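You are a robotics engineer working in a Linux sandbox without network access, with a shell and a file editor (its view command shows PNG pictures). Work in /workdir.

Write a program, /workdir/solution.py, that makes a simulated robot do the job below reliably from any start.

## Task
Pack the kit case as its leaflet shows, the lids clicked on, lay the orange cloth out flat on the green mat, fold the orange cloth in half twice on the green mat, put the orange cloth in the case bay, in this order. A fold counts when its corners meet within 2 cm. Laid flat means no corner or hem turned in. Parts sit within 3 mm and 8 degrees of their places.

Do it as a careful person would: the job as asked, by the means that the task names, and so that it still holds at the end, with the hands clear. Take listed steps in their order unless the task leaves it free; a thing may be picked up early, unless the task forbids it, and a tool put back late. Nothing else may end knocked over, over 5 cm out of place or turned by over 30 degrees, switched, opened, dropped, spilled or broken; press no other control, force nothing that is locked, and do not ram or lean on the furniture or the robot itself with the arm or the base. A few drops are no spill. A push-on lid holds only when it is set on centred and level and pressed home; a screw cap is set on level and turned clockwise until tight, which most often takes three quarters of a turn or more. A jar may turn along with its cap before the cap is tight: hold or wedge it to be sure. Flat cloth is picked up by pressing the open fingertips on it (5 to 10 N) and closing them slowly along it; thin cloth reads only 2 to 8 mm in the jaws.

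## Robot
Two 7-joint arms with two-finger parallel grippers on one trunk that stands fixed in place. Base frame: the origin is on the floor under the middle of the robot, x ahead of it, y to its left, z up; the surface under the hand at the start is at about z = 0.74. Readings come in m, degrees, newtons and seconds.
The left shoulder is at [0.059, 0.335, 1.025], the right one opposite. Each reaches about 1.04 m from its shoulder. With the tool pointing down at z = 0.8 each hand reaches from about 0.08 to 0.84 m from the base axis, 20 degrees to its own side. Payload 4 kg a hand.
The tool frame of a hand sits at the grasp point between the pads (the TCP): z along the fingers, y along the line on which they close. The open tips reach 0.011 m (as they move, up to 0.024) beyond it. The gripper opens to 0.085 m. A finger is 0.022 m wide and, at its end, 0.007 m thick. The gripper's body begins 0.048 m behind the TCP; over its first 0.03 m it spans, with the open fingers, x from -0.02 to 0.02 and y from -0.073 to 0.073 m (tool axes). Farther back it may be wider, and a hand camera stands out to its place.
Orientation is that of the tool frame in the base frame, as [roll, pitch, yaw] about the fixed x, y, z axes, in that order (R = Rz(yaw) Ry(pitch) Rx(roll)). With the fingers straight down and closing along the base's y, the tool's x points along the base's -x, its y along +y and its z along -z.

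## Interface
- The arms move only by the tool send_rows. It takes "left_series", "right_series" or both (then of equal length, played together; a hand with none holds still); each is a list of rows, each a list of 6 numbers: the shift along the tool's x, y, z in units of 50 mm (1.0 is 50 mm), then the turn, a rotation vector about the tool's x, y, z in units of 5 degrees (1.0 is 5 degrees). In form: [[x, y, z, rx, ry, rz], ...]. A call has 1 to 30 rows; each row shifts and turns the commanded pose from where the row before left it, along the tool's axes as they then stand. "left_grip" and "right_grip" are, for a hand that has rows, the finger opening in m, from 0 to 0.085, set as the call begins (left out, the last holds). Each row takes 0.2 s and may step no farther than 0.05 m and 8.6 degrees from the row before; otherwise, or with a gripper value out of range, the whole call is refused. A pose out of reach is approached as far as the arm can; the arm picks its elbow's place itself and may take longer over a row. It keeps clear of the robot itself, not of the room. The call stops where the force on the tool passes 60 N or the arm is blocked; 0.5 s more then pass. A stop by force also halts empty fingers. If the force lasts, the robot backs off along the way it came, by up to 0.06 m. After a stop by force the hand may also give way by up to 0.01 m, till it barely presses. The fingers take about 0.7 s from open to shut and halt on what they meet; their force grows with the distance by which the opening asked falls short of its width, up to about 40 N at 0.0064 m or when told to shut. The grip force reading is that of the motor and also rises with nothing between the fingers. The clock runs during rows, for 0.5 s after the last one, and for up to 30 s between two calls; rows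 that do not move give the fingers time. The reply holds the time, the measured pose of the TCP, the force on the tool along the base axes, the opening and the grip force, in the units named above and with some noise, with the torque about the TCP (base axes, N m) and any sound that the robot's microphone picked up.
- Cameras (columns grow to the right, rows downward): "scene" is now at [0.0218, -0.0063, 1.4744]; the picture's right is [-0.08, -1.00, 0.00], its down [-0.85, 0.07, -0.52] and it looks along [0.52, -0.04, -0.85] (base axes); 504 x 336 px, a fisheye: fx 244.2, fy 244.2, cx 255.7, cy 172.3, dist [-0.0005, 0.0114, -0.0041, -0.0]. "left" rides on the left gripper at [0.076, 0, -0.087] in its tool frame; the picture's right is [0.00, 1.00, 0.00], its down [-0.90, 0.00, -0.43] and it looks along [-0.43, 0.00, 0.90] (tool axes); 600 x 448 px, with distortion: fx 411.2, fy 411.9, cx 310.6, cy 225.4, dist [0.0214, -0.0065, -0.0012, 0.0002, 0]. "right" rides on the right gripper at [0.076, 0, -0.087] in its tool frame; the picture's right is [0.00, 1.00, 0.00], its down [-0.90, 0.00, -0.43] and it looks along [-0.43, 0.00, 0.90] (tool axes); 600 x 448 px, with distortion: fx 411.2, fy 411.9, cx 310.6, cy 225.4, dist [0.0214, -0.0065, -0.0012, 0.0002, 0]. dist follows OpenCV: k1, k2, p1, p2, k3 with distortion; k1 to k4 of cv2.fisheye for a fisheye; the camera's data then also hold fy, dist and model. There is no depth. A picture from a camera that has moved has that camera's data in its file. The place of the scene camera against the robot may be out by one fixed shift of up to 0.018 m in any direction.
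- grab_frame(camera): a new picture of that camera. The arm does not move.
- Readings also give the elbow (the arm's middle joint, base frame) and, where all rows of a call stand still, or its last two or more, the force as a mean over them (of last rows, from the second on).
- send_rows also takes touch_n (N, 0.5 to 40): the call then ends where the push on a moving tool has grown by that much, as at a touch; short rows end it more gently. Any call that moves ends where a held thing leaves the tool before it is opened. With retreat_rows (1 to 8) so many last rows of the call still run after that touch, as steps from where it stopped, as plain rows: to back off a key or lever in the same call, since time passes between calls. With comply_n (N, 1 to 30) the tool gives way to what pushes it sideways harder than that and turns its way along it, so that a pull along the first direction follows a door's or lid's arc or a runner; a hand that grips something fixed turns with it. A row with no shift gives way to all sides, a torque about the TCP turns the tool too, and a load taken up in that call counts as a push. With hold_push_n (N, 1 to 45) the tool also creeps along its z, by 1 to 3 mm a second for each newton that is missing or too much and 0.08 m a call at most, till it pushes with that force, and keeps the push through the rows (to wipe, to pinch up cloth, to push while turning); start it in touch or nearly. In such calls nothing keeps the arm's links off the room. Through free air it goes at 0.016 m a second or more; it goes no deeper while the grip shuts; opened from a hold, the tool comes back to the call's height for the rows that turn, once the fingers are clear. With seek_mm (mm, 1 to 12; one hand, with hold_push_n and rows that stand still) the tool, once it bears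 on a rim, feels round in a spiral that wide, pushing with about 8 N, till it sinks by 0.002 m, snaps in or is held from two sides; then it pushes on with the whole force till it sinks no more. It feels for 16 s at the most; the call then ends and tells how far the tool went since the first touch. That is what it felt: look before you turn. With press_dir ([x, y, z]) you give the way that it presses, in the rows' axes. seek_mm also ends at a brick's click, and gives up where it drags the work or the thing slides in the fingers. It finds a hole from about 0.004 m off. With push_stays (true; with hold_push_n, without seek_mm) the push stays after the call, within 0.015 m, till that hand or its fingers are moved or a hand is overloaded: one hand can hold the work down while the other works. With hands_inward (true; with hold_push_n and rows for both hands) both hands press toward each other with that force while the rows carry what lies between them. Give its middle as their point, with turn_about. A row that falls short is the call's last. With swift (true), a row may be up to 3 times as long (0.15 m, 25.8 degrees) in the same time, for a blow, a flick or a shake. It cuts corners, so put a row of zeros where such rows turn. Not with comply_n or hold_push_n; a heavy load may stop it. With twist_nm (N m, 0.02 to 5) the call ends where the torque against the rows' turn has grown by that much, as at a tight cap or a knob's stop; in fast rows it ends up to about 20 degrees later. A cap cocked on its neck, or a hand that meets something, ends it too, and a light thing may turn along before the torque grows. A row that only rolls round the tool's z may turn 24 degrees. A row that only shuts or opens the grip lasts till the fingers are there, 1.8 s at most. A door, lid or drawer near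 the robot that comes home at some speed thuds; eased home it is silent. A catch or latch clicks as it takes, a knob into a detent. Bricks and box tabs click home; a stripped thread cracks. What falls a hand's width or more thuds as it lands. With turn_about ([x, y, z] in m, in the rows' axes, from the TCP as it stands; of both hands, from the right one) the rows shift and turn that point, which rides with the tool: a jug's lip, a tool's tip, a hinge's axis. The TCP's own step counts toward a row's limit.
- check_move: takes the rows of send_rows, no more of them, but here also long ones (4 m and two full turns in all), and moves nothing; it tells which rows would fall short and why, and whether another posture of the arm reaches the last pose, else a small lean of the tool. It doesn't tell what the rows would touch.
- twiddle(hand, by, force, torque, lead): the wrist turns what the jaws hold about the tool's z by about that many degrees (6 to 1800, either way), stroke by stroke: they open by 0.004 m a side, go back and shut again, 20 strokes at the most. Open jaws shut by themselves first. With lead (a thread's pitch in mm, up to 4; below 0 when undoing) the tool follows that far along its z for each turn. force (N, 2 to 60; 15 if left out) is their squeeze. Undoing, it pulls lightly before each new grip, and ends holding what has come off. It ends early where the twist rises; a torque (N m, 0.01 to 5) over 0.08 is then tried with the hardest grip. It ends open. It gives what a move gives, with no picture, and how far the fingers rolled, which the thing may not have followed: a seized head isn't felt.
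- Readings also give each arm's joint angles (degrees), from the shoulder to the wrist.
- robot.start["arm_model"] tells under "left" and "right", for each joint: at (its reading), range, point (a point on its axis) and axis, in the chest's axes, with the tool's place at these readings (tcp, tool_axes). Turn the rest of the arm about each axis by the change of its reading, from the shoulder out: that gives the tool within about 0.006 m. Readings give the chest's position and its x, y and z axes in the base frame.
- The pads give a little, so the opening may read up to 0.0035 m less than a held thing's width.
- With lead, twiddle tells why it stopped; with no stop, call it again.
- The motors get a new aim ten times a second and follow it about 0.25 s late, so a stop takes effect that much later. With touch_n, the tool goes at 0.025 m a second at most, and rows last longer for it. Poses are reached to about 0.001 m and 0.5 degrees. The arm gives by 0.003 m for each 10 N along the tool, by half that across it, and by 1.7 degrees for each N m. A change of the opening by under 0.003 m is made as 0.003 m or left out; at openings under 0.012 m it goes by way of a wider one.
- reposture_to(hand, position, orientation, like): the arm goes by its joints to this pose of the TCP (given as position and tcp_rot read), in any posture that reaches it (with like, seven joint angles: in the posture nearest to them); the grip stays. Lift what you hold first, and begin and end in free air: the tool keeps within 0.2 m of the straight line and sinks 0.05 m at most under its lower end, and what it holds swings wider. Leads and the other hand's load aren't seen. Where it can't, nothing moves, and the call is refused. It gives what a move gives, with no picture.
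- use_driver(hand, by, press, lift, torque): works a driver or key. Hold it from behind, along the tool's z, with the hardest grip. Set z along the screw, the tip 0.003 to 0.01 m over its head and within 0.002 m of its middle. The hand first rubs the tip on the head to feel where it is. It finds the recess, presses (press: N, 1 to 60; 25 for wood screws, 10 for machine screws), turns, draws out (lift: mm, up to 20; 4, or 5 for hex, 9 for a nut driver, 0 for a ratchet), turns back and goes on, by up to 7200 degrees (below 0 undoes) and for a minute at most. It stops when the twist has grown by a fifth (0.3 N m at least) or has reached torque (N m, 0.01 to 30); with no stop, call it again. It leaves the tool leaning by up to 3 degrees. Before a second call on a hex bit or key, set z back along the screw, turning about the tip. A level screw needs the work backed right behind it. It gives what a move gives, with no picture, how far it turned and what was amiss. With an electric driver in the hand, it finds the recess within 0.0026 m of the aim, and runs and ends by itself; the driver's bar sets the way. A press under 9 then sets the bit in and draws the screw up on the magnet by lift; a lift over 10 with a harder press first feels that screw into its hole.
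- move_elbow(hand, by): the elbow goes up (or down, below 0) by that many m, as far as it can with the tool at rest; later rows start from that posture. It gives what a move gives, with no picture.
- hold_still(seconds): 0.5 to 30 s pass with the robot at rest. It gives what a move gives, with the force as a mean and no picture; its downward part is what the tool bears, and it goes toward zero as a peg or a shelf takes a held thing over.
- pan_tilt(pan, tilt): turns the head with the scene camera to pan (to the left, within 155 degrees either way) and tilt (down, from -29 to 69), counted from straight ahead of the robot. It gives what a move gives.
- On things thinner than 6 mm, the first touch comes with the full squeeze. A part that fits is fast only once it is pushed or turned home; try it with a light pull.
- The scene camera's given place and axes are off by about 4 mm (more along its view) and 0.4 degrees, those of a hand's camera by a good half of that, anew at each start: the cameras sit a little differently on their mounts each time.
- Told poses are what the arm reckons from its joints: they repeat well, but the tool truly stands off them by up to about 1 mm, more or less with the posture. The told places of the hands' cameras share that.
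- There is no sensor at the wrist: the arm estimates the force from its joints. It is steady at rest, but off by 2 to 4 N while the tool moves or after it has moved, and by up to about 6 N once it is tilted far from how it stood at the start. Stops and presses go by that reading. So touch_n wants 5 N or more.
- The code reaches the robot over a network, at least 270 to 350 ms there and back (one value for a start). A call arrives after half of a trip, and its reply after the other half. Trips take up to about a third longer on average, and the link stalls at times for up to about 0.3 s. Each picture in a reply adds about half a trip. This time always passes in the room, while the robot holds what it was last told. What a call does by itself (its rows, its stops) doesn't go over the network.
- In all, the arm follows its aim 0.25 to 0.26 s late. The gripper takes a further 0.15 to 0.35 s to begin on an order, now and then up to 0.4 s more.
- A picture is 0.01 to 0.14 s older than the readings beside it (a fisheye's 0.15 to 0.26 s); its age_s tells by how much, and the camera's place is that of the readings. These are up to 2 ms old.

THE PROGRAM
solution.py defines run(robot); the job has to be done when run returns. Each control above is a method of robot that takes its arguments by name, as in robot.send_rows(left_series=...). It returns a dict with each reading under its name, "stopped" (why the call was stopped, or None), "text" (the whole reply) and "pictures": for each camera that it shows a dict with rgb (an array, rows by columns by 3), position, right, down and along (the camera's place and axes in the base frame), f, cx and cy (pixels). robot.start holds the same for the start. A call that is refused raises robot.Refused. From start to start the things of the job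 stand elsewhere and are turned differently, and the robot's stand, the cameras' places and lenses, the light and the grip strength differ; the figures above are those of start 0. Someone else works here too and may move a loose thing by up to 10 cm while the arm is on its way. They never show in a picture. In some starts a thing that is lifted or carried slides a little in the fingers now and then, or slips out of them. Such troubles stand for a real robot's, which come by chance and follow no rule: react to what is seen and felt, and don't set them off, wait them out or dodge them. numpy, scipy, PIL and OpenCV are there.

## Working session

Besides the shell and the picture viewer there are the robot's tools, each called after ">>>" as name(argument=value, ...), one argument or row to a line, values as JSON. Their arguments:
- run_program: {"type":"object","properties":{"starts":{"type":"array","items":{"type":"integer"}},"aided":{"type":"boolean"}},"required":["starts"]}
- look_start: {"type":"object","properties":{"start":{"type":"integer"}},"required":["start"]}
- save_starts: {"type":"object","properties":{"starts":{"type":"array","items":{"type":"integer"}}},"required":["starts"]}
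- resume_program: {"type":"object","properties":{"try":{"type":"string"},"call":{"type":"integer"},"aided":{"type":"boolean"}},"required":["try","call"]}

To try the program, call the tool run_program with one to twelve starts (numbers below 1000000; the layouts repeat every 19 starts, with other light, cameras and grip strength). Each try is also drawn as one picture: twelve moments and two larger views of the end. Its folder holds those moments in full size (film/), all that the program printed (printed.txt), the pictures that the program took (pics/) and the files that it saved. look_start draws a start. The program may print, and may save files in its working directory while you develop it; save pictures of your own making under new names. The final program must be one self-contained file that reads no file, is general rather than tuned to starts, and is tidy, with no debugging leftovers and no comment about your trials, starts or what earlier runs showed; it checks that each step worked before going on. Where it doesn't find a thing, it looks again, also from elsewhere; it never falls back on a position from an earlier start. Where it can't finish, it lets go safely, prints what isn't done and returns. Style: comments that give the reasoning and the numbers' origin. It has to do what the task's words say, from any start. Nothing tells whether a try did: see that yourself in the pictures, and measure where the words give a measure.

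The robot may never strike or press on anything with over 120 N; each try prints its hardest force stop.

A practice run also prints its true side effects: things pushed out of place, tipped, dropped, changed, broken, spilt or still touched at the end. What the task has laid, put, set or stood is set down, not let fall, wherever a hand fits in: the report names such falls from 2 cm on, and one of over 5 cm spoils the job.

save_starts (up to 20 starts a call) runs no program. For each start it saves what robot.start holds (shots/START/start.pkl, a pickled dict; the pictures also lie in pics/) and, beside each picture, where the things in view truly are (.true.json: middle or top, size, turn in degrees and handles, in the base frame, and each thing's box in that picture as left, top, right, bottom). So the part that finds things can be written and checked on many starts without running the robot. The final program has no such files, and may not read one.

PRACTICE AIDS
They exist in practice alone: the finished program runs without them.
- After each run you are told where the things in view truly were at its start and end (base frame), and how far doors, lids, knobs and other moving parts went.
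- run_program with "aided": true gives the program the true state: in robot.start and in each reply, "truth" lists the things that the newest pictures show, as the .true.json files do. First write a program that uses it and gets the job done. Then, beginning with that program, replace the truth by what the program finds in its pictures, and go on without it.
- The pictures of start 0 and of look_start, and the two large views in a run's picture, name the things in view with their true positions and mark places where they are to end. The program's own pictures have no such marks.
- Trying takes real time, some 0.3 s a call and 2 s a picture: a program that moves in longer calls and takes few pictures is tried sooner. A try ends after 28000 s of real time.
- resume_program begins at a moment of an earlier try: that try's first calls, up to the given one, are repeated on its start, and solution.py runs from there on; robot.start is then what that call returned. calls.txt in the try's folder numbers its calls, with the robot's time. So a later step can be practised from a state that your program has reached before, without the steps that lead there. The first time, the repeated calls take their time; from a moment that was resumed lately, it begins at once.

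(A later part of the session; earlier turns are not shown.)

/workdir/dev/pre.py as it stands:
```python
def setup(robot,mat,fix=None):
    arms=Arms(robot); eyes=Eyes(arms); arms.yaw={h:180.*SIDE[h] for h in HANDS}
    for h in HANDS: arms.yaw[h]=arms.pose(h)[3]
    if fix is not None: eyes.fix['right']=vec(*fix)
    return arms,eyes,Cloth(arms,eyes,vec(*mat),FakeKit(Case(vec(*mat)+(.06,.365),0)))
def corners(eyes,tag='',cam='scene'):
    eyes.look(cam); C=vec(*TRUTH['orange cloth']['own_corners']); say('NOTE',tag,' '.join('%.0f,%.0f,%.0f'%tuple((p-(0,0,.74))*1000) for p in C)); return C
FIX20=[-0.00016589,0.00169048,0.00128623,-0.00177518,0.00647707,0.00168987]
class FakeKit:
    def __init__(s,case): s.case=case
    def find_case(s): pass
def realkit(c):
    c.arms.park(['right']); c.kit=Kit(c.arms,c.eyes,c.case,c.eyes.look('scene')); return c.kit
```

```bash
cd /workdir; cat src/40_cloth.py
```

```text
# ---------------------------------------------------------------------------------- handling the cloth

JAWS = 0.046                                # less cloth between the pads may be too stiff to buckle up
BITE = 0.040                                # from a corner to the pinch; nearer, its tip would stay curled
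PRESS = 9                                   # newtons on the cloth while the jaws close
FIRM = 22                                   # the same on two layers: friction has to buckle the lower too
GIVE = 0.0006                               # metres that the hand must rise to shed a newton of that push
# What the jaws read on a ridge of so many layers.  A bare hem reads less, a ridge that is jammed
# crosswise reads more.
RIDGE = {1: (0.0014, 0.02), 2: (0.0029, 0.007), 4: (0.0027, 0.02)}
PLOUGH = 0.034
INSET = 0.016                               # hem to the middle of a finger, which is 22 mm wide
NARROW = CLOTH[0] / 4 - 0.020               # half the spacing of the hands on the folded cloth
# size: of the cloth after the fold.  hang: the length of each half.  half, tilt: of the pair of
# hands.  aside: how far toward the case it is laid.
Fold = namedtuple('Fold', 'size hang half tilt aside')
FOLDS = [Fold(vec(CLOTH[1], CLOTH[0] / 2), CLOTH[0] / 2, CLOTH[1] / 2 - INSET, 0, 0.03),
         Fold(CLOTH / 2, CLOTH[1] / 2, NARROW, 6, 0.07)]
CAMERAS_OUT = {'left': 270, 'right': -270}  # hands side by side, jaws closing along x
CAMERAS_AHEAD = {'left': 180, 'right': -180}    # jaws closing along the line between the hands


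class Cloth:
    """Spreads, folds and stows the cloth.  All three use one move: pinch it at two points, let it
    hang from them so that its own weight straightens it, and lay it down trailing behind them.
    """

    def __init__(self, arms, eyes, mat, kit):
        self.arms, self.eyes, self.mat, self.kit = arms, eyes, mat, kit
        self.edge = mat[0] - MAT[0] / 2 - 0.015         # the bench ends just before the mat
        self.plan = Plan((self.edge, mat[1] - 0.32), mat + vec(0.30, 0.32), 0.001)
        self.missed = []                                # corners that could not be pinched
        self.folds = 0
        self.doubts = 0                                 # grips on the folded cloth given up in a row
        self.off_mat = False
        self.start_afresh()

    @property
    def case(self):
        return self.kit.case

    def start_afresh(self, draped=()):
        """Forget what was tried.  Sides and corners are noted by their inward bearings."""
        self.draped, self.last_gain, self.best_area = list(draped), 0, 0

    # ---- looking

    def outline(self, views, plan):
        return Outline(views, [view.colour('cloth') * ~self.case.covers(view) for view in views], plan)

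    def look(self):
        """From over the mat, and from further places while some or all of the cloth is out of view."""
        self.arms.rise(HANDS, 0.82)
        self.arms.move({'left': self.arms.rest('left'), 'right': self.eyes.above('right', self.mat)},
                       dict.fromkeys(HANDS, WIDE), speed=0.24, settle=1)
        self.arms.keep_posture('left')
        views, outline = [self.eyes.look('right')], None
        for shift in ((-0.12, -0.12), (-0.12, 0.12), (0.08, 0)):
            place = self.mat + shift
            with contextlib.suppress(Trouble):
                outline = self.outline(views, self.plan)
                hidden = outline.points[outline.cut_off & (outline.points[:, 0] > self.edge + 0.005)]
                if not len(hidden):
                    break
                place = np.clip(hidden[len(hidden) // 2], self.mat - 0.12, self.mat + 0.12)
            views.append(self.eyes.overhead('right', place))
        return outline or self.outline(views, self.plan)

    def on_mat(self, sheet):
        corners = sheet.xy + turned(rectangle(sheet.size), sheet.yaw)
        return (abs(corners - self.mat) < MAT / 2).all()

    @staticmethod
    def neat(sheet, size):
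        """Halves that miss each other by 2 cm add 1 cm to the size, and the outline reads 2 mm large."""
        return sheet.flaw < 0.015 and abs(sheet.size - 0.002 - size).max() < 0.008

    # ---- moves

    def press_on(self, spots, opening, force=PRESS, clear=0.02):
        self.arms.move({hand: shifted(p, z=clear) for hand, p in spots.items()},
                       dict.fromkeys(spots, opening), speed=0.12)
        for hand, p in spots.items():
            self.arms.go(hand, shifted(p, z=-0.01), speed=0.025, touch_n=5)
        self.keep_pressing(spots, force)

    def keep_pressing(self, hands, force=PRESS):
        self.arms.play({hand: [self.arms.pose(hand)] * 3 for hand in hands}, hold_push_n=force)

    def lift_and_shut(self, hands, height, speed):
        self.arms.move({hand: shifted(self.arms.pose(hand), z=height) for hand in hands},
                       dict.fromkeys(hands, 0), speed=speed)

    def holds(self, hands, layers=1):
        return all(RIDGE[layers][0] < self.arms.width(hand) < RIDGE[layers][1] for hand in hands)

    def check_hold(self, hands):
        if not self.holds(hands):
            raise Trouble('the cloth is not in the jaws')

    def squeeze(self, hands, force, layers):
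        """Shut on a ridge of two layers, rising till the fingers no longer drag on the bench.

        Whether both layers are in it.  The reading leaves some doubt, so a third grip is trusted.
        """
        self.lift_and_shut(hands, GIVE * force + 0.005, 0.015)
        self.arms.hold(dict.fromkeys(hands, 0), 2)
        say('GRIP', [self.arms.width(hand) for hand in hands])
        good = self.holds(hands, layers if self.doubts < 2 else 1)
        self.doubts = 0 if good else self.doubts + 1
        return good

    def pinch(self, spots, layers=1):
        """Press on the cloth and close along it.  The slow closing leaves the grip loose, so the
        last of it is a plain one.  A bad pinch is opened under pressure, which smooths it out.
        """
        arms, force = self.arms, PRESS if layers == 1 else FIRM
        self.press_on(spots, JAWS, force)
        arms.hold(dict.fromkeys(spots, 0.009), 2, hold_push_n=force)
        if layers == 1:
            arms.hold(dict.fromkeys(spots, 0), 2)
            say('GRIP', [arms.width(hand) for hand in spots])
        if not (self.holds(spots) if layers == 1 else self.squeeze(spots, force, layers)):
            self.keep_pressing(spots)
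            arms.hold(dict.fromkeys(spots, JAWS + 0.004), 3, hold_push_n=PRESS)
            raise Trouble('the pinch did not take the cloth rightly')
        self.lift_and_shut(spots, 0.015, 0.05)
        self.check_hold(spots)

    def come_over(self, at, opening):
        """To 6 cm over a pair of spots.  at(z, wider) gives it; the hands come in wide apart."""
        self.arms.move({hand: reachable(hand, p) for hand, p in at(0.89, 0.035).items()},
                       dict.fromkeys(HANDS, opening), speed=0.24)
        line = unit((at(TABLE, 0)['left'] - at(TABLE, 0)['right'])[:2])
        spots = {hand: reachable(hand, p, line if opening else None) for hand, p in at(TABLE, 0).items()}
        self.arms.move({hand: reachable(hand, shifted(p, z=0.06)) for hand, p in spots.items()})
        return spots

    def let_go(self, hands=HANDS):
        arms = self.arms
        arms.hold({hand: np.clip(arms.width(hand), 0.03, WIDE) for hand in hands}, 2)
        arms.move({hand: reachable(hand, shifted(arms.pose(hand), (0.01, 0), 0.075)) for hand in hands}, speed=0.1)

    @staticmethod
    def pair(xy, z, half, across=90, tilt=0, yaws=CAMERAS_OUT):
        """The hands at the ends of a level bar that points from the right one to the left one.

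        They turn with the bar, and tilt away from each other to make room for their wrists.
        """
        way = heading(across)
        return {hand: pose(xy + SIDE[hand] * half * way, z, yaws[hand] + across - 90, -SIDE[hand] * lean * way)
                for hand, lean in zip(HANDS, np.broadcast_to(tilt, 2))}

    @staticmethod
    def room_tilt(half):
        """The tilt that keeps two grippers apart, however they are turned."""
        return np.interp(half, [0.05, 0.07], [18, 10])

    def carry(self, *stops, speed=0.15, settle=0, **options):
        """Through these pairs of poses.  The bar turns about its middle, so it keeps its length."""
        def as_bar(pair):
            left, right = pair['left'], pair['right']
            span = left[:2] - right[:2]
            return vec(*(left + right)[:2] / 2, 90 + wrap(bearing(span) - 90), norm(span) / 2, *left[2:], *right[2:])

        def as_pair(bar):
            end = bar[3] * heading(bar[2])
            return {'left': reachable('left', vec(*bar[:2] + end, *bar[4:8])),
                    'right': reachable('right', vec(*bar[:2] - end, *bar[8:]))}

        path = [{hand: self.arms.pose(hand) for hand in HANDS}]
        for first, last in itertools.pairwise(map(as_bar, path + list(stops))):
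            fine = [as_pair(first + share * (last - first)) for share in np.linspace(0, 1, 7)]
            count = max(sum(rows_between(a[hand], b[hand], speed) for a, b in itertools.pairwise(fine))
                        for hand in HANDS)
            path += [as_pair(first + share * (last - first))
                     for share in np.linspace(0, 1, max(int(np.ceil(count)), 1) + 1)[1:]]
        path = path[1:] + path[-1:] * settle
        return self.arms.play({hand: [pair[hand] for pair in path] for hand in HANDS}, **options)

    def draw_over_edge(self, y, half, hang, end, tilt, yaws=CAMERAS_OUT, back=0):
        """Hang the cloth before the bench and draw it up over the edge, which strokes it flat.

        The fingers may point back by so many degrees.  Gives the pair of poses at x past the edge.
        """
        def at(x, z, half=half):
            pair = self.pair(vec(self.edge + x, y), z, half, 90, tilt, yaws)
            return {hand: reachable(hand, p - vec(0, 0, 0, 0, back, 0), vec(1, 0) if back else None)
                    for hand, p in pair.items()}

        self.check_hold(HANDS)
        self.carry(at(-0.04, TABLE + hang + 0.015))
        self.carry(at(-0.04, min(TABLE + hang / 3 + 0.015, 0.85)), at(0.035, 0.778), speed=0.14)
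        self.carry(at(end - 0.015, 0.765), speed=0.12)
        return at

    def slide(self, outline, xy, across, stops):
        """Press on the cloth at two points of the line through xy, and slide xy through the stops.

        Shut fingertips grip the cloth better than the mat does, so it goes along with them.  A stop
        is a place and the line's bearing there.  On the way the fingers part a little, against ripples.
        """
        offset, half = outline.chord(xy, across)
        half = np.clip(half, 0.06, 0.105)
        tilt = np.interp(half, [0.06, 0.10], [15, 0])

        def at(xy, across, z, wider):
            return self.pair(xy + offset * heading(across), z, half + wider, across, tilt, CAMERAS_AHEAD)

        self.press_on(self.come_over(functools.partial(at, xy, across), 0), 0)
        for count, stop in enumerate(stops, 1):
            self.carry(at(*stop, TABLE, 0.003 * count), speed=0.07, settle=1, hold_push_n=PRESS)
        self.arms.rise(HANDS, 0.82, speed=0.1)

    # ---- spreading

    @staticmethod
    def grip_on(hand, corner, depth):
        """Where to pinch a corner: best along its bisector.  Both fingers have to touch, so the hand
        can lean only about the line on which they close; it is turned where that would not reach.
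        """
        def grip(turn):
            yaw = 180 * SIDE[hand] + wrap(CAMERAS_OUT[hand] + corner.inward + turn - 180)
            p = pose(corner.xy + depth * heading(corner.inward), TABLE, yaw)
            if yaw_room(hand, p) < 20:
                p[3] -= 180 * np.sign(p[3] - 180 * SIDE[hand])
            return reachable(hand, p, along=heading(p[3]))

        return min(map(grip, (0, 30, -30, 60, -60, 90)), key=lambda p: max(norm(p[4:]), 15))

    def choose_corners(self, outline, laid):
        """The two points most likely to be the ends of one side, one for each hand."""
        corners = [corner for corner in outline.corners() if self.case.distance(corner.xy) > 0.03]
        if len(corners) < 2:
            raise Trouble('the cloth shows no two corners')
        if laid:
            # What hung lowest came over the edge last, and the lowest point is always a corner.
            corners.sort(key=lambda corner: corner.xy[0])
            corners[0] = corners[0]._replace(score=0.5 + corners[0].score / 2)

        @functools.cache
        def promise(hand, index):
            corner = corners[index]
            misses = sum(norm(corner.xy - place) < 0.025 for place in self.missed)
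            lean = norm(reachable(hand, pose(corner.xy, TABLE, 0))[4:])
            return corner.score * 0.4 ** misses / (1 + (lean / 22) ** 4)

        def worth(indices):
            left, right = (corners[index] for index in indices)
            line = outline.between(left, right)
            length, run, notch = line[-1, 0], len(line) * 0.001, line[:, 1].max()
            across = wrap(bearing(left.xy - right.xy) - 75)
            # The hands need room, and neither arm can reach over the other.
            value = promise('left', indices[0]) * promise('right', indices[1])
            value /= (1 + (across / 80) ** 8) * (1 + (0.105 / length) ** 12)
            if length > 0.93 * run and any(-0.04 < length - side < 0.01 for side in CLOTH):
                return 2 * value
            # A long way round passes another corner, and at a notch two different hems cross.
            return value / (1 + (run / 0.28) ** 4) / (1 + (notch / 0.05) ** 2)

        best = max(itertools.permutations(range(len(corners)), 2), key=worth)
        say('PAIR', [(corners[i].xy.round(3), round(corners[i].inward), round(corners[i].score, 2)) for i in best], round(worth(best), 2))
        return {hand: corners[index] for hand, index in zip(HANDS, best)}

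    def take_corner(self, hand, corner):
        """Look at the corner from close by, since each pinch draws the cloth along."""
        for depth in (BITE, BITE + 0.008):
            self.arms.rise([hand], TABLE + 0.075)
            view = self.eyes.look_from(hand, shifted(self.grip_on(hand, corner, depth), z=0.085), JAWS)
            near = self.outline([view], Plan(corner.xy - 0.09, corner.xy + 0.09, 0.0005))
            # A corner half hidden by a finger is not made out; then the nearest hem will do.
            hem = corner._replace(xy=near.points[np.argmin(norm(near.points - corner.xy))], score=0.08)
            found = max([hem, *near.corners()],
                        key=lambda found: found.score / (1 + (norm(found.xy - corner.xy) / 0.025) ** 2))
            if norm(found.xy - corner.xy) > 0.07:
                break
            corner = found
            say('CORNER', hand, corner.xy.round(4), round(corner.inward), round(corner.score, 2))
            with contextlib.suppress(Trouble):
                return self.pinch({hand: self.grip_on(hand, corner, depth)})
            self.let_go([hand])
        self.missed.append(corner.xy)
        raise Trouble(f'the {hand} hand did not get its corner')

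    def spread(self, corners):
        """Take two corners, pull the hem between them taut and lay the cloth from the edge on."""
        arms = self.arms

        def span():
            return arms.pose('left')[:2] - arms.pose('right')[:2]

        self.take_corner('right', corners['right'])
        here = arms.pose('right')
        toward = corners['left'].xy - here[:2]
        # To make room the hand leans away; a step aside would drag the other corner along.
        lean = np.interp(norm(toward), [0.13, 0.28], [38, 0]) * unit(unit(toward) + vec(0, 0.5))
        arms.go('right', reachable('right', pose(here[:2], here[2], here[3], lean)))
        self.take_corner('left', corners['left'])
        self.missed = []
        turn = wrap(90 - bearing(span()))
        yaws = {hand: SIDE[hand] * np.clip(SIDE[hand] * (arms.pose(hand)[3] + turn), 60, 275) for hand in HANDS}
        middle, half = vec(self.edge + 0.12, self.mat[1]), norm(span()) / 2

        def aloft(half):
            return self.pair(middle, TABLE + CLOTH[0] + 0.015, half, 90, self.room_tilt(half) + 3, yaws)

        self.carry({hand: shifted(arms.pose(hand), z=0.07) for hand in HANDS},
                   aloft(max(half - 0.003, 0.05)), settle=1)
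        self.check_hold(HANDS)
        self.carry(aloft(norm(CLOTH) / 2 - 0.012), speed=0.015, touch_n=5)
        half = norm(span()) / 2 - 0.001
        say('SPAN', round(2 * half, 3), [arms.width(hand) for hand in HANDS], [round(y) for y in yaws.values()])
        # The wider it is held, the less of it hangs: the long side, down to 21 cm from a diagonal.
        end = 0.02 + np.interp(2 * half, [CLOTH[1], norm(CLOTH)], [CLOTH[0], 0.24])
        at = self.draw_over_edge(middle[1], half, CLOTH[0], end, self.room_tilt(half), yaws)
        # Let go under tension, it would jump.
        self.carry(at(end, TABLE + 0.008, 0.98 * half), speed=0.1, settle=1)
        self.let_go()
        self.start_afresh([0])

    def note_turn(self, angle):
        self.draped = [wrap(inward + angle) for inward in self.draped]

    def turn(self, outline, angle):
        """Turn the cloth about its middle and bring that to the mat's."""
        self.slide(outline, outline.middle, 90 - angle / 2, [(self.mat - vec(0.03, 0), 90 + angle / 2)])
        self.note_turn(angle)

    def drape(self, outline, inward):
        """Push the near part over the bench's edge and draw it back, pinned down all the while.

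        Hanging, whatever was turned in falls open, and the edge strokes it flat on the way back.
        """
        rear = ((outline.points - outline.middle) @ heading(inward)).max()
        back = self.edge + 0.045 + CLOTH[0] - 0.55 * rear
        self.draped.append(inward)
        self.slide(outline, outline.middle + 0.45 * rear * heading(inward), inward + 90,
                   [(vec(x, self.mat[1]), 90) for x in (self.edge + 0.03, back)])
        self.note_turn(-inward)

    def flatten(self, outline, sheet):
        """Take the next step toward a flat cloth.  False if none is needed."""
        def count(noted, flaw, within=45):
            return sum(abs(wrap(flaw.inward - inward)) < within for inward in noted)

        share = outline.area / CLOTH.prod()
        if share > self.best_area + 0.02:
            self.best_area, self.last_gain = share, max(len(self.draped) - 1, 0)
        sides, corners = outline.flaws(sheet)
        say('FLAWS', [(round(f.inward), round(f.missing * 1000)) for f in sides + corners], np.round(self.draped), self.last_gain)
        # A blunt corner may be turned in.  If it stays so after a drape, it is only puckered.
        unproven = [corner.inward for corner in corners
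                    if corner.missing > 0.007 and not count(self.draped, corner, 70) or corner.missing > 0.014]
        sides = [side for side in sides if (side.missing > 0.008 or count(unproven, side, 70))
                 and not count(self.draped[self.last_gain:], side)]
        if share > 0.54 and sides:
            inward = min(sides, key=lambda side: abs(side.inward) + 200 * count(self.draped, side)).inward
            if abs(inward) < 30:
                self.drape(outline, inward)
            else:
                self.turn(outline, -inward if abs(inward) < 110 else -90 * np.sign(inward))
        elif sheet.flaw > 0.02 or (sheet.size < CLOTH - 0.010).any():
            self.spread(self.choose_corners(outline, bool(self.draped)))
        elif abs(sheet.yaw) > 20 or not self.on_mat(sheet):
            self.turn(outline, -sheet.yaw)
        else:
            return False
        return True

    # ---- folding

    def topple(self, sweep=0.04, rise=0.004):
        """Open, and sweep the standing ridge over with the rear fingers."""
        arms = self.arms
        arms.hold(dict.fromkeys(HANDS, 0.025), 2)
        arms.move({hand: reachable(hand, shifted(arms.pose(hand), (sweep, 0), rise), vec(1, 0)) for hand in HANDS},
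                  speed=0.04)
        arms.rise(HANDS, 0.82)

    def fold(self, outline, sheet):
        """Lifted by its middle the cloth hangs in two equal halves, and is laid down so.

        The lower half goes the longer way round the bend at the fingertips and comes short by
        that.  Fingers that point back along the cloth make the bend, and so the loss, smaller.
        """
        step = FOLDS[self.folds]
        xy, across = outline.halving_line(sheet, sheet.yaw)
        self.pinch(self.come_over(lambda z, wider: self.pair(xy, z, step.half + wider, across, step.tilt), JAWS),
                   self.folds + 1)
        self.folds += 1
        self.carry(self.pair(xy, TABLE + step.hang + 0.03, step.half, across, step.tilt))
        end = step.hang + 0.03
        at = self.draw_over_edge(self.mat[1] + step.aside, step.half, step.hang, end, step.tilt, back=35)
        self.carry(at(end, 0.755), speed=0.08, settle=1)
        self.topple()

    # ---- stowing

    def take_folded(self, sheet):
        """Take all four layers by the far edge, which is the fold.

        A pinch from both sides would lift the top layers only.  So the near fingers pin the pile
        down and stay, while the far ones plough under its edge: the hands follow the closing.
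        """
        arms, across = self.arms, 90 + wrap(sheet.yaw - 90, 180)
        bite = PLOUGH + 0.005 * self.doubts
        way, opening = heading(across - 90), bite + 0.006
        xy = sheet.xy + way * (sheet.size[1] / 2 - bite + opening / 2)

        def at(z, wider):
            return {hand: p - vec(0, 0, 0, 0, *2 * way)
                    for hand, p in self.pair(xy, z, NARROW + wider, across, 6).items()}

        self.press_on(self.come_over(at, opening), opening)
        for width in np.linspace(opening, 0, 6)[1:]:
            arms.play({hand: [shifted(arms.pose(hand), -way * opening / 10)] for hand in HANDS},
                      dict.fromkeys(HANDS, width))
        if not self.squeeze(HANDS, PRESS, 4):
            self.topple(bite, 0.012)
            raise Trouble('the fingers did not get under all layers')
        self.carry(self.pair(xy - way * opening / 2, 0.90, NARROW, across, 6))
        return bite

    def stow(self, sheet):
        """Draw the folded cloth in over the lids.  Only its hem brushes them, which sets it trailing."""
        def at(x, z):
            return self.pair(self.case.at(vec(x, 0.003)), z, NARROW, 90 + self.case.yaw, 6)

        self.arms.park(['right'])
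        self.kit.find_case()
        bite = self.take_folded(sheet)
        self.off_mat = True
        self.carry(at(-0.145, 0.90))
        self.check_hold(HANDS)
        self.carry(at(-0.135, 0.862), at(-0.085, 0.858), at(-0.05, 0.835), at(-0.02, 0.81), speed=0.1)
        self.carry(at(0.015, 0.78), at(BAY_MIDDLE[0] + CLOTH[1] / 4 - bite, 0.757), speed=0.06, settle=1)
        self.topple(0.025, 0.012)
        self.arms.park(['right'])

    def by_the_case(self):
        """The outline of the cloth on the case, whose wood has its hue but only half its saturation."""
        self.arms.park(['right'])
        view = self.eyes.overhead('left', self.case.xy, WIDE)
        mask = cv2.morphologyEx(view.colour('cloth') * (view.saturation > 0.6), cv2.MORPH_OPEN, np.ones((5, 5)))
        return Outline([view], [mask], Plan(self.case.xy - 0.3, self.case.xy + 0.25, 0.001), TABLE + 0.015)

    def stowed(self, outline):
        sheet = outline.sheet()
        say('BAY', sheet.size.round(4), round(sheet.flaw, 4), (abs(self.case.local(outline.points) - BAY_MIDDLE) - BAY / 2).max(0).round(4))
        return ((abs(self.case.local(outline.points) - BAY_MIDDLE) < BAY / 2 + 0.003).all()
                and self.neat(sheet, CLOTH / 2))

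    def fetch(self, outline):
        """Bring it back to the mat, by a spot that is well inside it and 5 cm clear of the woodwork."""
        xy = outline.plan.xy
        free = (abs(self.case.local(xy) - BAY_MIDDLE) < BAY / 2 - 0.05).all(-1) | (self.case.distance(xy) > 0.05)
        spot, depth = outline.plan.best(free * cv2.distanceTransform(outline.mask, cv2.DIST_L2, 3))
        if not depth:
            raise Trouble('the cloth lies where the fingers do not fit')
        grip = reachable('left', pose(spot, TABLE, 270 + self.case.yaw), heading(self.case.yaw + 90))
        self.arms.go('left', shifted(grip, z=0.1), JAWS)
        self.pinch({'left': grip})
        self.put_down()

    def put_down(self):
        """Whatever hangs in a hand is laid on the mat before the fingers open."""
        arms = self.arms
        holding = [hand for hand in HANDS if 0.0005 < arms.width(hand) < 0.015]
        if any(arms.pose(hand)[2] > 0.785 or self.case.distance(arms.pose(hand)[:2]) < 0.1 for hand in holding):
            half = np.clip(norm(arms.pose('left')[:2] - arms.pose('right')[:2]) / 2,
                           0.05, 0.2 if len(holding) == 2 else 0.08)
            yaws, tilt = {hand: arms.pose(hand)[3] for hand in HANDS}, self.room_tilt(half)
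            arms.rise(HANDS, 1.05)
            self.carry(self.pair(self.mat - vec(0.12, 0), 1.05, half, 90, tilt, yaws),
                       self.pair(self.mat + vec(0.10, 0), 0.76, half, 90, tilt, yaws))
        self.let_go()

    # ---- all of it

    def step(self):
        """Look, and do what comes after what is seen; a step that failed is thereby repeated.

        True once the cloth lies in the bay.
        """
        if self.off_mat:
            self.off_mat = False
            outline = self.by_the_case()
            if self.folds == 2 and self.stowed(outline):
                return True
            if self.case.distance(outline.middle) < 0.1:
                say('STEP', 'fetch')
                self.fetch(outline)
        self.off_mat = True
        outline = self.look()
        self.off_mat = False
        sheet = outline.sheet()
        say('SHEET', round(outline.area / CLOTH.prod(), 3), sheet.xy.round(4), round(sheet.yaw, 1), sheet.size.round(4), round(sheet.flaw, 4))
        if self.folds and not (self.on_mat(sheet) and self.neat(sheet, FOLDS[self.folds - 1].size)):
            say('STEP', 'redo')
            self.folds = self.doubts = 0
            self.start_afresh([0])
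        if self.folds == 2:
            self.stow(sheet)
        elif self.folds and abs(sheet.yaw) > 20:
            # Clockwise, which brings the loose corners to the hand that stands upright over the bay.
            self.turn(outline, -(sheet.yaw % 180) if abs(sheet.yaw) > 70 else -sheet.yaw)
        elif self.folds or not self.flatten(outline, sheet):
            self.fold(outline, sheet)
        return False

    def finish(self):
        """A round takes some 15 steps, so there is room for doing it all over twice."""
        for _ in range(50):
            try:
                if self.step():
                    return
            except Trouble as trouble:
                say('TROUBLE', trouble)
                self.put_down()
        raise Trouble('the cloth does not come right')
```

```bash
cd /workdir; cat dev/z9.py; cat dev/mk.py; cat dev/hook.py; cat dev/var.py
```

```text
globals()['MAX_REAL']=1500
def state():
    o=c.look(); s=o.sheet(); say('SHEET', round(o.area / CLOTH.prod(), 3), s.xy.round(4), round(s.yaw, 1), s.size.round(4), round(s.flaw, 4)); return o,s
ORD=[None]
def note(tag,cam='left'):
    eyes.look(cam); C=vec(*TRUTH['orange cloth']['own_corners'])*1000
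    if ORD[0] is None: return C/1000
    C=C[ORD[0]]; m=C[1:3].mean(0)
    say('NOTE',_n[0],'%-12s'%tag,'at %.0f %.0f %.0f'%tuple(m),' | '.join('%3.0f %3.0f %3.0f'%tuple(p-m) for p in C),'top %.0f'%(TRUTH['orange cloth']['top_z']*1000-740),'spread %.0f'%norm(C[:,None]-C).max()); return C/1000
o,s=state(); c.fold(o,s); o,s=state(); c.turn(o,-(s.yaw%180)); o,s=state()
C=note(''); near=sorted(np.argsort(C[:,0])[:2],key=lambda i:-C[i,2]); far=sorted(np.argsort(C[:,0])[2:],key=lambda i:C[i,2]); ORD[0]=near+far
c.doubts=2; xy,across=o.halving_line(s,s.yaw); note('flat')
c.pinch(c.come_over(lambda z, wider: c.pair(xy, z, NARROW + wider, across, 6), JAWS),2); note('pinched')
c.carry(c.pair(xy,.897,NARROW,across,6),settle=2); note('hang')
y=mat[1]+.07; at=c.draw_over_edge(y,NARROW,.127,.157,6,back=35); c.carry(at(.157,.755),speed=.08,settle=1); note('laid')
arms.hold(dict.fromkeys(HANDS,.025),2); note('open')
arms.move({h:reachable(h,shifted(arms.pose(h),(.04,0),.004),vec(1,0)) for h in HANDS},speed=.04); note('swept')
arms.rise(HANDS,.82); arms.park(['right']); C=note('clear')
def P(x,y,z,lean=0): return reachable('left',pose((x,y),z,270,(lean,0)),vec(1,0))
def brush(C,h,lean=25,base=TABLE,a=.145,b=.065):
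    x,y=C[1:3,0].mean(),C[1:3,1].mean()-.02
    arms.go('left',P(x+a,y,base+.035,lean),0,speed=.15)
    arms.trace('left',[P(x+a,y,base+h,lean),P(x+b,y,base+h,lean),P(x+b-.005,y,base+.035,lean)],.04)
    return note(f'brush {h} {lean}')
def spoil(C):
    x,y=C[1:3,0].mean(),C[1:3,1].mean()-.02
    arms.go('left',P(x+.09,y,.775,25),0,speed=.15)
    arms.trace('left',[P(x+.09,y,.7485,0),P(x+.14,y,.7485,0),P(x+.14,y,.775,0)],.04)
    return note('spoil')
def jog(C,gap=.120):
    x,y=C[:,0].min()-.004,C[1:3,1].mean()-.015
    R=lambda x,z:reachable('right',pose((x-.007,y),z,-270,(0,32)),vec(0,1))
    arms.move({'left':P(x+.16,y,.80),'right':R(x,.80)},dict.fromkeys(HANDS,0),speed=.2)
    arms.move({'left':P(x+.16,y,.7412),'right':R(x,.7465)},speed=.08,settle=1)
    arms.go('left',P(x+gap+.007,y,.7412),speed=.025,settle=1); note('jogging')
    arms.move({'left':P(x+.14,y,.80),'right':R(x-.01,.80)},speed=.08); arms.go('right',shifted(arms.pose('right'),(-.03,-.15),.08)); return note('jog')
C=jog(C)
for h in (.011,.009,.007): C=brush(C,h)
C=spoil(C); C=brush(C,.009,0); C=brush(C,.007,0)
o,s=state(); k=realkit(c); c.doubts=2
top=c.topple
def spy(*a):
    note('bay laid'); top(*a)
c.topple=spy; car=c.take_folded
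def spy2(s):
    note('before','right'); b=car(s); note('bay hang'); return b
c.take_folded=spy2; c.stow(s); C=note('bay')
x0=c.case.at(vec(-.060,0))[0]; y=C[1:3,1].mean()-.025
arms.go('left',P(x0+.160,y,.80),0); arms.trace('left',[P(x0+.160,y,.748),P(x0+.128,y,.748)],.03); note('wall jog'); arms.rise(['left'],.80); C=note('after')
C=brush(C,.009,15,CASE_FLOOR); eyes.overhead('left',c.case.xy,WIDE)
# dev/mk.py RUN[,RUN..] ['body'] : solution.py that goes on with the cloth from a moment of one of the RUNs
exec(open('/workdir/dev/t.py').read())
open('/workdir/solution.py','w').write('build failed')
body=sys.argv[2] if len(sys.argv)>2 else 'c.finish()'
body=open(body).read().replace('\n','\n    ') if body.endswith('.py') else body
cache='/workdir/dev/fixes.json'; F=json.load(open(cache)) if os.path.exists(cache) else {}; D={}
for run_ in sys.argv[1].split(','):
    st=run_.split('start')[1]
    if st not in F: F[st]={h:runfix(run_,h).tolist() for h in HANDS}; json.dump(F,open(cache,'w'))
    D[st]=((layout(int(st))['kit case'][:2]-(.06,.365)).round(4).tolist(),F[st])
src=''.join(open(f).read() for f in sorted(glob.glob('/workdir/src/[0-8]*.py')))+open('/workdir/dev/hook.py').read()+open('/workdir/dev/pre.py').read()
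src+=f'''
def run(robot):
    START=_os.getcwd().split('start')[-1]
    mat,fix={D}[START]
    arms,eyes,c=setup(robot,mat)
    for h,f in fix.items(): eyes.fix[h]=vec(*f)
    {body}
'''
compile(src,'s','exec'); open('/workdir/solution.py','w').write(src); print('built',list(D))


# ---- development hook (never in the final program)
import time as _t
_out=open('log.txt','w',buffering=1); _t0=_t.time(); TRUTH={}; _n=[0]
_troubles=[0]; MAX_TROUBLES=7; MAX_REAL=3600
def say(*a):
    print(*a,file=_out)
    if a and a[0]=='TROUBLE':
        _troubles[0]+=1
        if _troubles[0]>=MAX_TROUBLES: raise SystemExit('too many troubles')
_KNOWN=['clock','chest position','chest axes','head pan, tilt']+[h+'_'+k for h in HANDS for k in['position','tcp_rot','contact_force','moment','grip_width','finger_force','joint angles','elbow','mean force']]+['stops so far']
import os as _os
_last=[None]
def _pic(): return max(_os.listdir('pics'))[:-4]
_call=Arms.call
def _logged(self,control,**a):
    try: r=_call(self,control,**a)
    except Trouble as e: say('REFUSED',e); raise
    _n[0]+=1
    if _t.time()-_t0>MAX_REAL: say('END','real time up'); raise SystemExit('time')
    for t in r.get('truth',[]) or []:
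        o=TRUTH.get(t['name']); TRUTH[t['name']]=t
        if 'tilt' in t and (not o or t['centre']!=o['centre'] and norm(vec(*t['centre'])-o['centre'])>.0015 or abs(t['tilt']-o['tilt'])>1) and any(k in t['name'] for k in('pot','pusher','kit case')): say('TRUTH',t['name'],t['centre'],'tilt',t['tilt'],'yaw',t['yaw'])
    if control=='grab_frame':
        t=TRUTH.get('orange cloth'); c=(t['own_corners'],t['lies_open'],t['top_z']) if t else (); say(_n[0],'pic',a['camera'],_pic(),*(c if c!=_last[0] else ())); _last[0]=c; return r
    extra=[l[:220] for l in r['text'].split('\n') if l.split(':')[0] not in _KNOWN and 'allow a turn' not in l]
    opt={k:v for k,v in a.items() if 'series' not in k and 'grip' not in k and k not in('position','orientation','like')}
    for h in HANDS:
        if h+'_series' in a or a.get('hand')==h:
            p=self.pose(h); say(_n[0],h[0],*['%.4f'%v for v in p[:3]],*['%.0f'%v for v in p[3:]],'F',*r[h+'_contact_force'],'w',r[h+'_grip_width'],r[h+'_finger_force'],'q',*[int(v) for v in r[h+'_joint angles']],'t',r['clock'],round(_t.time()-_t0),opt or '',extra or ''); extra=None
    return r
Arms.call=_logged
START=int(_os.getcwd().split('start')[-1]); PLOUGH=.024 if START in(96,100,105,108,111) else .034 if START in(98,101) else .029; MAX_REAL=2900
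_say=say
def say(*a):
    _say(*a)
    if a[:1]==('STEP',): raise SystemExit('dev stop')
```

```bash
cd /workdir; cat dev/ph.py; for s in 96 97 98 99 100 101 103 105 106 108 109 111; do echo "== $s"; python dev/ph.py 059_start$s 2>/dev/null | cut -c1-170; done
```

```text
# true corners (mm, relative to their mean at each picture) from the last fold on
exec(open('/workdir/dev/t.py').read())
for run in sys.argv[1:]:
    rows=[];P=None
    for l in open(f'/workdir/runs/{run}/log.txt'):
        w=l.split()
        if len(w)>12 and w[1]=='l': P=vec(*map(float,w[2:5]))
        if len(w)>3 and w[1]=='pic' and '[[' in l: rows.append((int(w[0]),np.array(eval(l[l.index('[['):l.index(']]')+2])),P))
    rows=[r for r in rows if r[0]>230 and np.ptp(r[1],axis=0).max()<.06]
    order=np.argsort(rows[0][1][:,1]*0+np.arange(4))
    print(run)
    for n,C,P in rows:
        o=P if norm(P-C.mean(0))<.15 else np.r_[C[:,:2].min(0),.74]
        print('  ',n,'hand' if o is P else '    ',' | '.join('%4.0f %4.0f %4.0f'%tuple((c-o)*1000) for c in C))
== 96
059_start96
   464         8    3    1 |   16    8   10 |    0    0    3 |    3    0    2
   478 hand -109   25   -3 | -102   29    6 | -117   22   -1 | -114   23   -2
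   480 hand -105   24   -3 |  -98   28    7 | -114   22   -1 | -111   22   -2
   482 hand -103   25   -3 |  -95   28    7 | -111   22   -1 | -109   23   -2
   489 hand -102   23   -5 |  -95   27    4 | -110   21   -3 | -107   21   -4
   491 hand   19   13 -113 |  -21   25  -94 |   -7   17 -115 |    3   15 -118
   492 hand   20   13 -113 |  -19   25  -94 |   -2   17 -115 |   10   15 -117
   504         6    0    7 |   16    9   16 |    1    2   10 |    0    0    9
== 97
059_start97
   359         3    3    2 |    0    0    3 |   23   12    6 |    5    2    1
   373 hand -109   20   -2 | -113   17   -1 |  -94   28    2 | -107   19   -3
   375 hand -107   20   -3 | -110   17   -2 |  -91   28    2 | -105   19   -4
   377 hand -104   20   -3 | -107   17   -2 |  -89   27    2 | -102   19   -4
   381 hand -105   20   -6 | -109   18   -5 |  -91   26    1 | -103   19   -7
   383 hand   -1   18 -114 |   -7   11 -114 |  -11   20  -92 |    6   16 -114
   384 hand    1   16 -114 |   -5   11 -115 |   -8   19  -92 |    5   16 -114
   396         2    4    9 |    0    0   10 |   19    8   14 |    2    4    7
== 98
059_start98
   390         0    2    7 |    2    0    3 |    3    3    1 |   21    9    7
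   404 hand -104   20    3 | -102   18   -1 | -100   21   -3 |  -82   26    3
   406 hand -101   21    2 |  -98   18   -2 |  -96   22   -4 |  -78   26    2
   408 hand -100   19    2 |  -98   17   -2 |  -96   20   -4 |  -78   25    2
   412 hand -106   14   -1 | -104   12   -5 | -103   15   -7 |  -77   21   -2
   414 hand  -30   14 -108 |  -12   12 -115 |  -11   17 -116 |  -22   20  -73
   415 hand  -30   14 -109 |  -10   11 -115 |   -9   17 -117 |  -22   20  -74
   427         1    4   13 |    0    0   10 |    0    7    8 |   31   13   12
== 99
== 100
059_start100
   332         2    2    6 |    7    0    1 |    3    2    2 |    0    0    3
   346 hand -108   26    1 | -108   20   -4 | -112   22   -3 | -115   20   -2
   348 hand  -97   29    2 | -110   18   -4 | -114   20   -3 | -117   17   -2
   350 hand  -86   31   -3 | -110   15   -3 | -115   16   -2 | -118   14   -1
   354 hand  -83   31   -7 | -104   15   -7 | -110   16   -6 | -112   15   -5
   356 hand  -11   36  -82 |   26    8 -112 |   -5    9 -117 |  -11   15 -112
   357 hand  -12   36  -82 |   26    8 -112 |   -5    9 -116 |  -11   15 -112
   369        17   14   10 |    6    2    7 |    3    4    9 |    0    0    9
== 101
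== 103
059_start103
   352        15   14    1 |    6    0    6 |    0    0    2 |    1    4    1
   366 hand  -94   27   -3 | -104   13    1 | -110   14   -2 | -109   17   -3
   368 hand  -91   28   -4 | -102   13    0 | -108   14   -3 | -106   18   -4
   370 hand  -89   29   -5 | -103   12   -1 | -107   16   -4 | -104   20   -5
   377 hand  -90   28   -8 | -105    7   -5 | -108   15   -7 | -105   19   -8
   379 hand   12   18 -111 |  -16    1 -110 |   -0   11 -118 |   14   14 -114
   380 hand   15   17 -111 |  -12    1 -111 |    3   11 -119 |   18   14 -115
   392        13   24    7 |    5    0   11 |    0   14    9 |    0   17    7
== 105
059_start105
   359         8    4    8 |   10    6    2 |    0    0    4 |    1    0    7
   371 hand -108   19    1 | -105   21   -3 | -115   16   -1 | -114   15    1
   373 hand -106   19    0 | -103   20   -4 | -113   15   -2 | -112   15    0
   375 hand -104   20    1 | -102   20   -4 | -113   15   -2 | -112   15    0
   388         9    6    8 |   11    6    2 |    0    0    4 |    2    0    6
   400 hand -101   18    3 | -102   15   -2 | -112   10   -0 | -111   10    1
   402 hand  -99   19    1 | -100   16   -4 | -111   11   -2 | -110   11   -1
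   404 hand  -91   23    0 |  -99   17   -4 | -110   12   -2 | -109   12    0
   414        29   20    2 |   11    8    3 |    0    1    5 |    0    0    8
== 106
== 108
059_start108
   305         8    4    1 |    0    0    5 |    9    7    5 |   13    6    1
   319 hand -114   18   -3 | -122   13    1 | -108   25    0 | -108   20   -3
   321 hand -114   15   -3 | -122   11    1 | -107   24   -0 | -109   18   -3
   323 hand -112   15   -4 | -120   11    0 | -103   25    0 | -107   17   -4
   333         8    5    1 |    0    0    5 |   15   12    4 |   13    7    1
   347 hand -110   13   -3 | -118    9    1 | -103   20   -0 | -105   15   -3
   349 hand -108   13   -4 | -115    9    0 | -101   20   -1 | -103   16   -4
   351 hand -106   15   -4 | -114   12    0 | -100   22   -1 | -101   18   -4
   361         7    3    1 |    0    0    5 |   32   18    1 |   12    5    1
   375 hand -105   21   -3 | -112   19    1 |  -80   35   -3 | -100   23   -3
   377 hand -103   21   -4 | -109   19    0 |  -78   35   -4 |  -98   24   -4
   379 hand -104   19   -4 | -110   17    0 |  -74   34   -4 |  -98   21   -4
   383 hand -108   16   -7 | -115   13   -3 |  -74   33   -7 | -103   18   -7
== 109
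059_start109
   374         9    5    8 |   15    4    1 |    5    6    2 |    0    0   12
   388 hand -104   15    4 |  -99   13   -3 | -109   16   -2 | -113   10    7
   390 hand -101   16    2 | -100   12   -3 | -110   13   -2 | -113    8    9
   392 hand  -99   16    1 |  -98   12   -4 | -108   13   -3 | -111    7    8
   396 hand  -93   23   -7 |  -96   17  -11 | -106   19  -10 | -109   13    1
   398 hand  -16   24  -89 |    2    7 -113 |   -0   14 -115 |  -13   11 -110
   399 hand   -9   24  -89 |    7    7 -113 |    6   14 -115 |   -8   11 -111
   411        15    8   12 |    7    1    7 |    4    5    9 |    0    0   21
== 111
059_start111
   377        19   14    1 |    4    0    8 |    0    5    7 |    1    5    5
   391 hand  -99   29   -3 | -113   15    4 | -116   21    3 | -116   20    1
   393 hand  -96   30   -3 | -111   17    4 | -115   22    3 | -115   21    1
   395 hand -100   26   -3 | -108   17    4 | -118   18    3 | -118   17    1
   405        18   10    1 |   11    1    8 |    0    1    7 |    0    0    5
   419 hand  -97   24   -4 | -104   15    3 | -115   15    3 | -115   14    1
   421 hand  -96   24   -4 | -100   15    3 | -114   14    2 | -113   14    1
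   423 hand -102   21   -3 | -106   13    4 | -119   11    3 | -119   10    1
   433        18   10    1 |   13    4    8 |    0    0    7 |    1    0    5
   447 hand -100   20   -3 |  -98   15    6 | -117   10    3 | -117    9    2
   449 hand  -97   21   -3 |  -91   16    7 | -115   11    4 | -115   10    2
   451 hand -102   16   -3 |  -89   16    6 | -119    5    4 | -118    4    2
   455 hand -109    1   -7 | -100    2   -0 | -126  -11   -2 | -126  -12   -3
```

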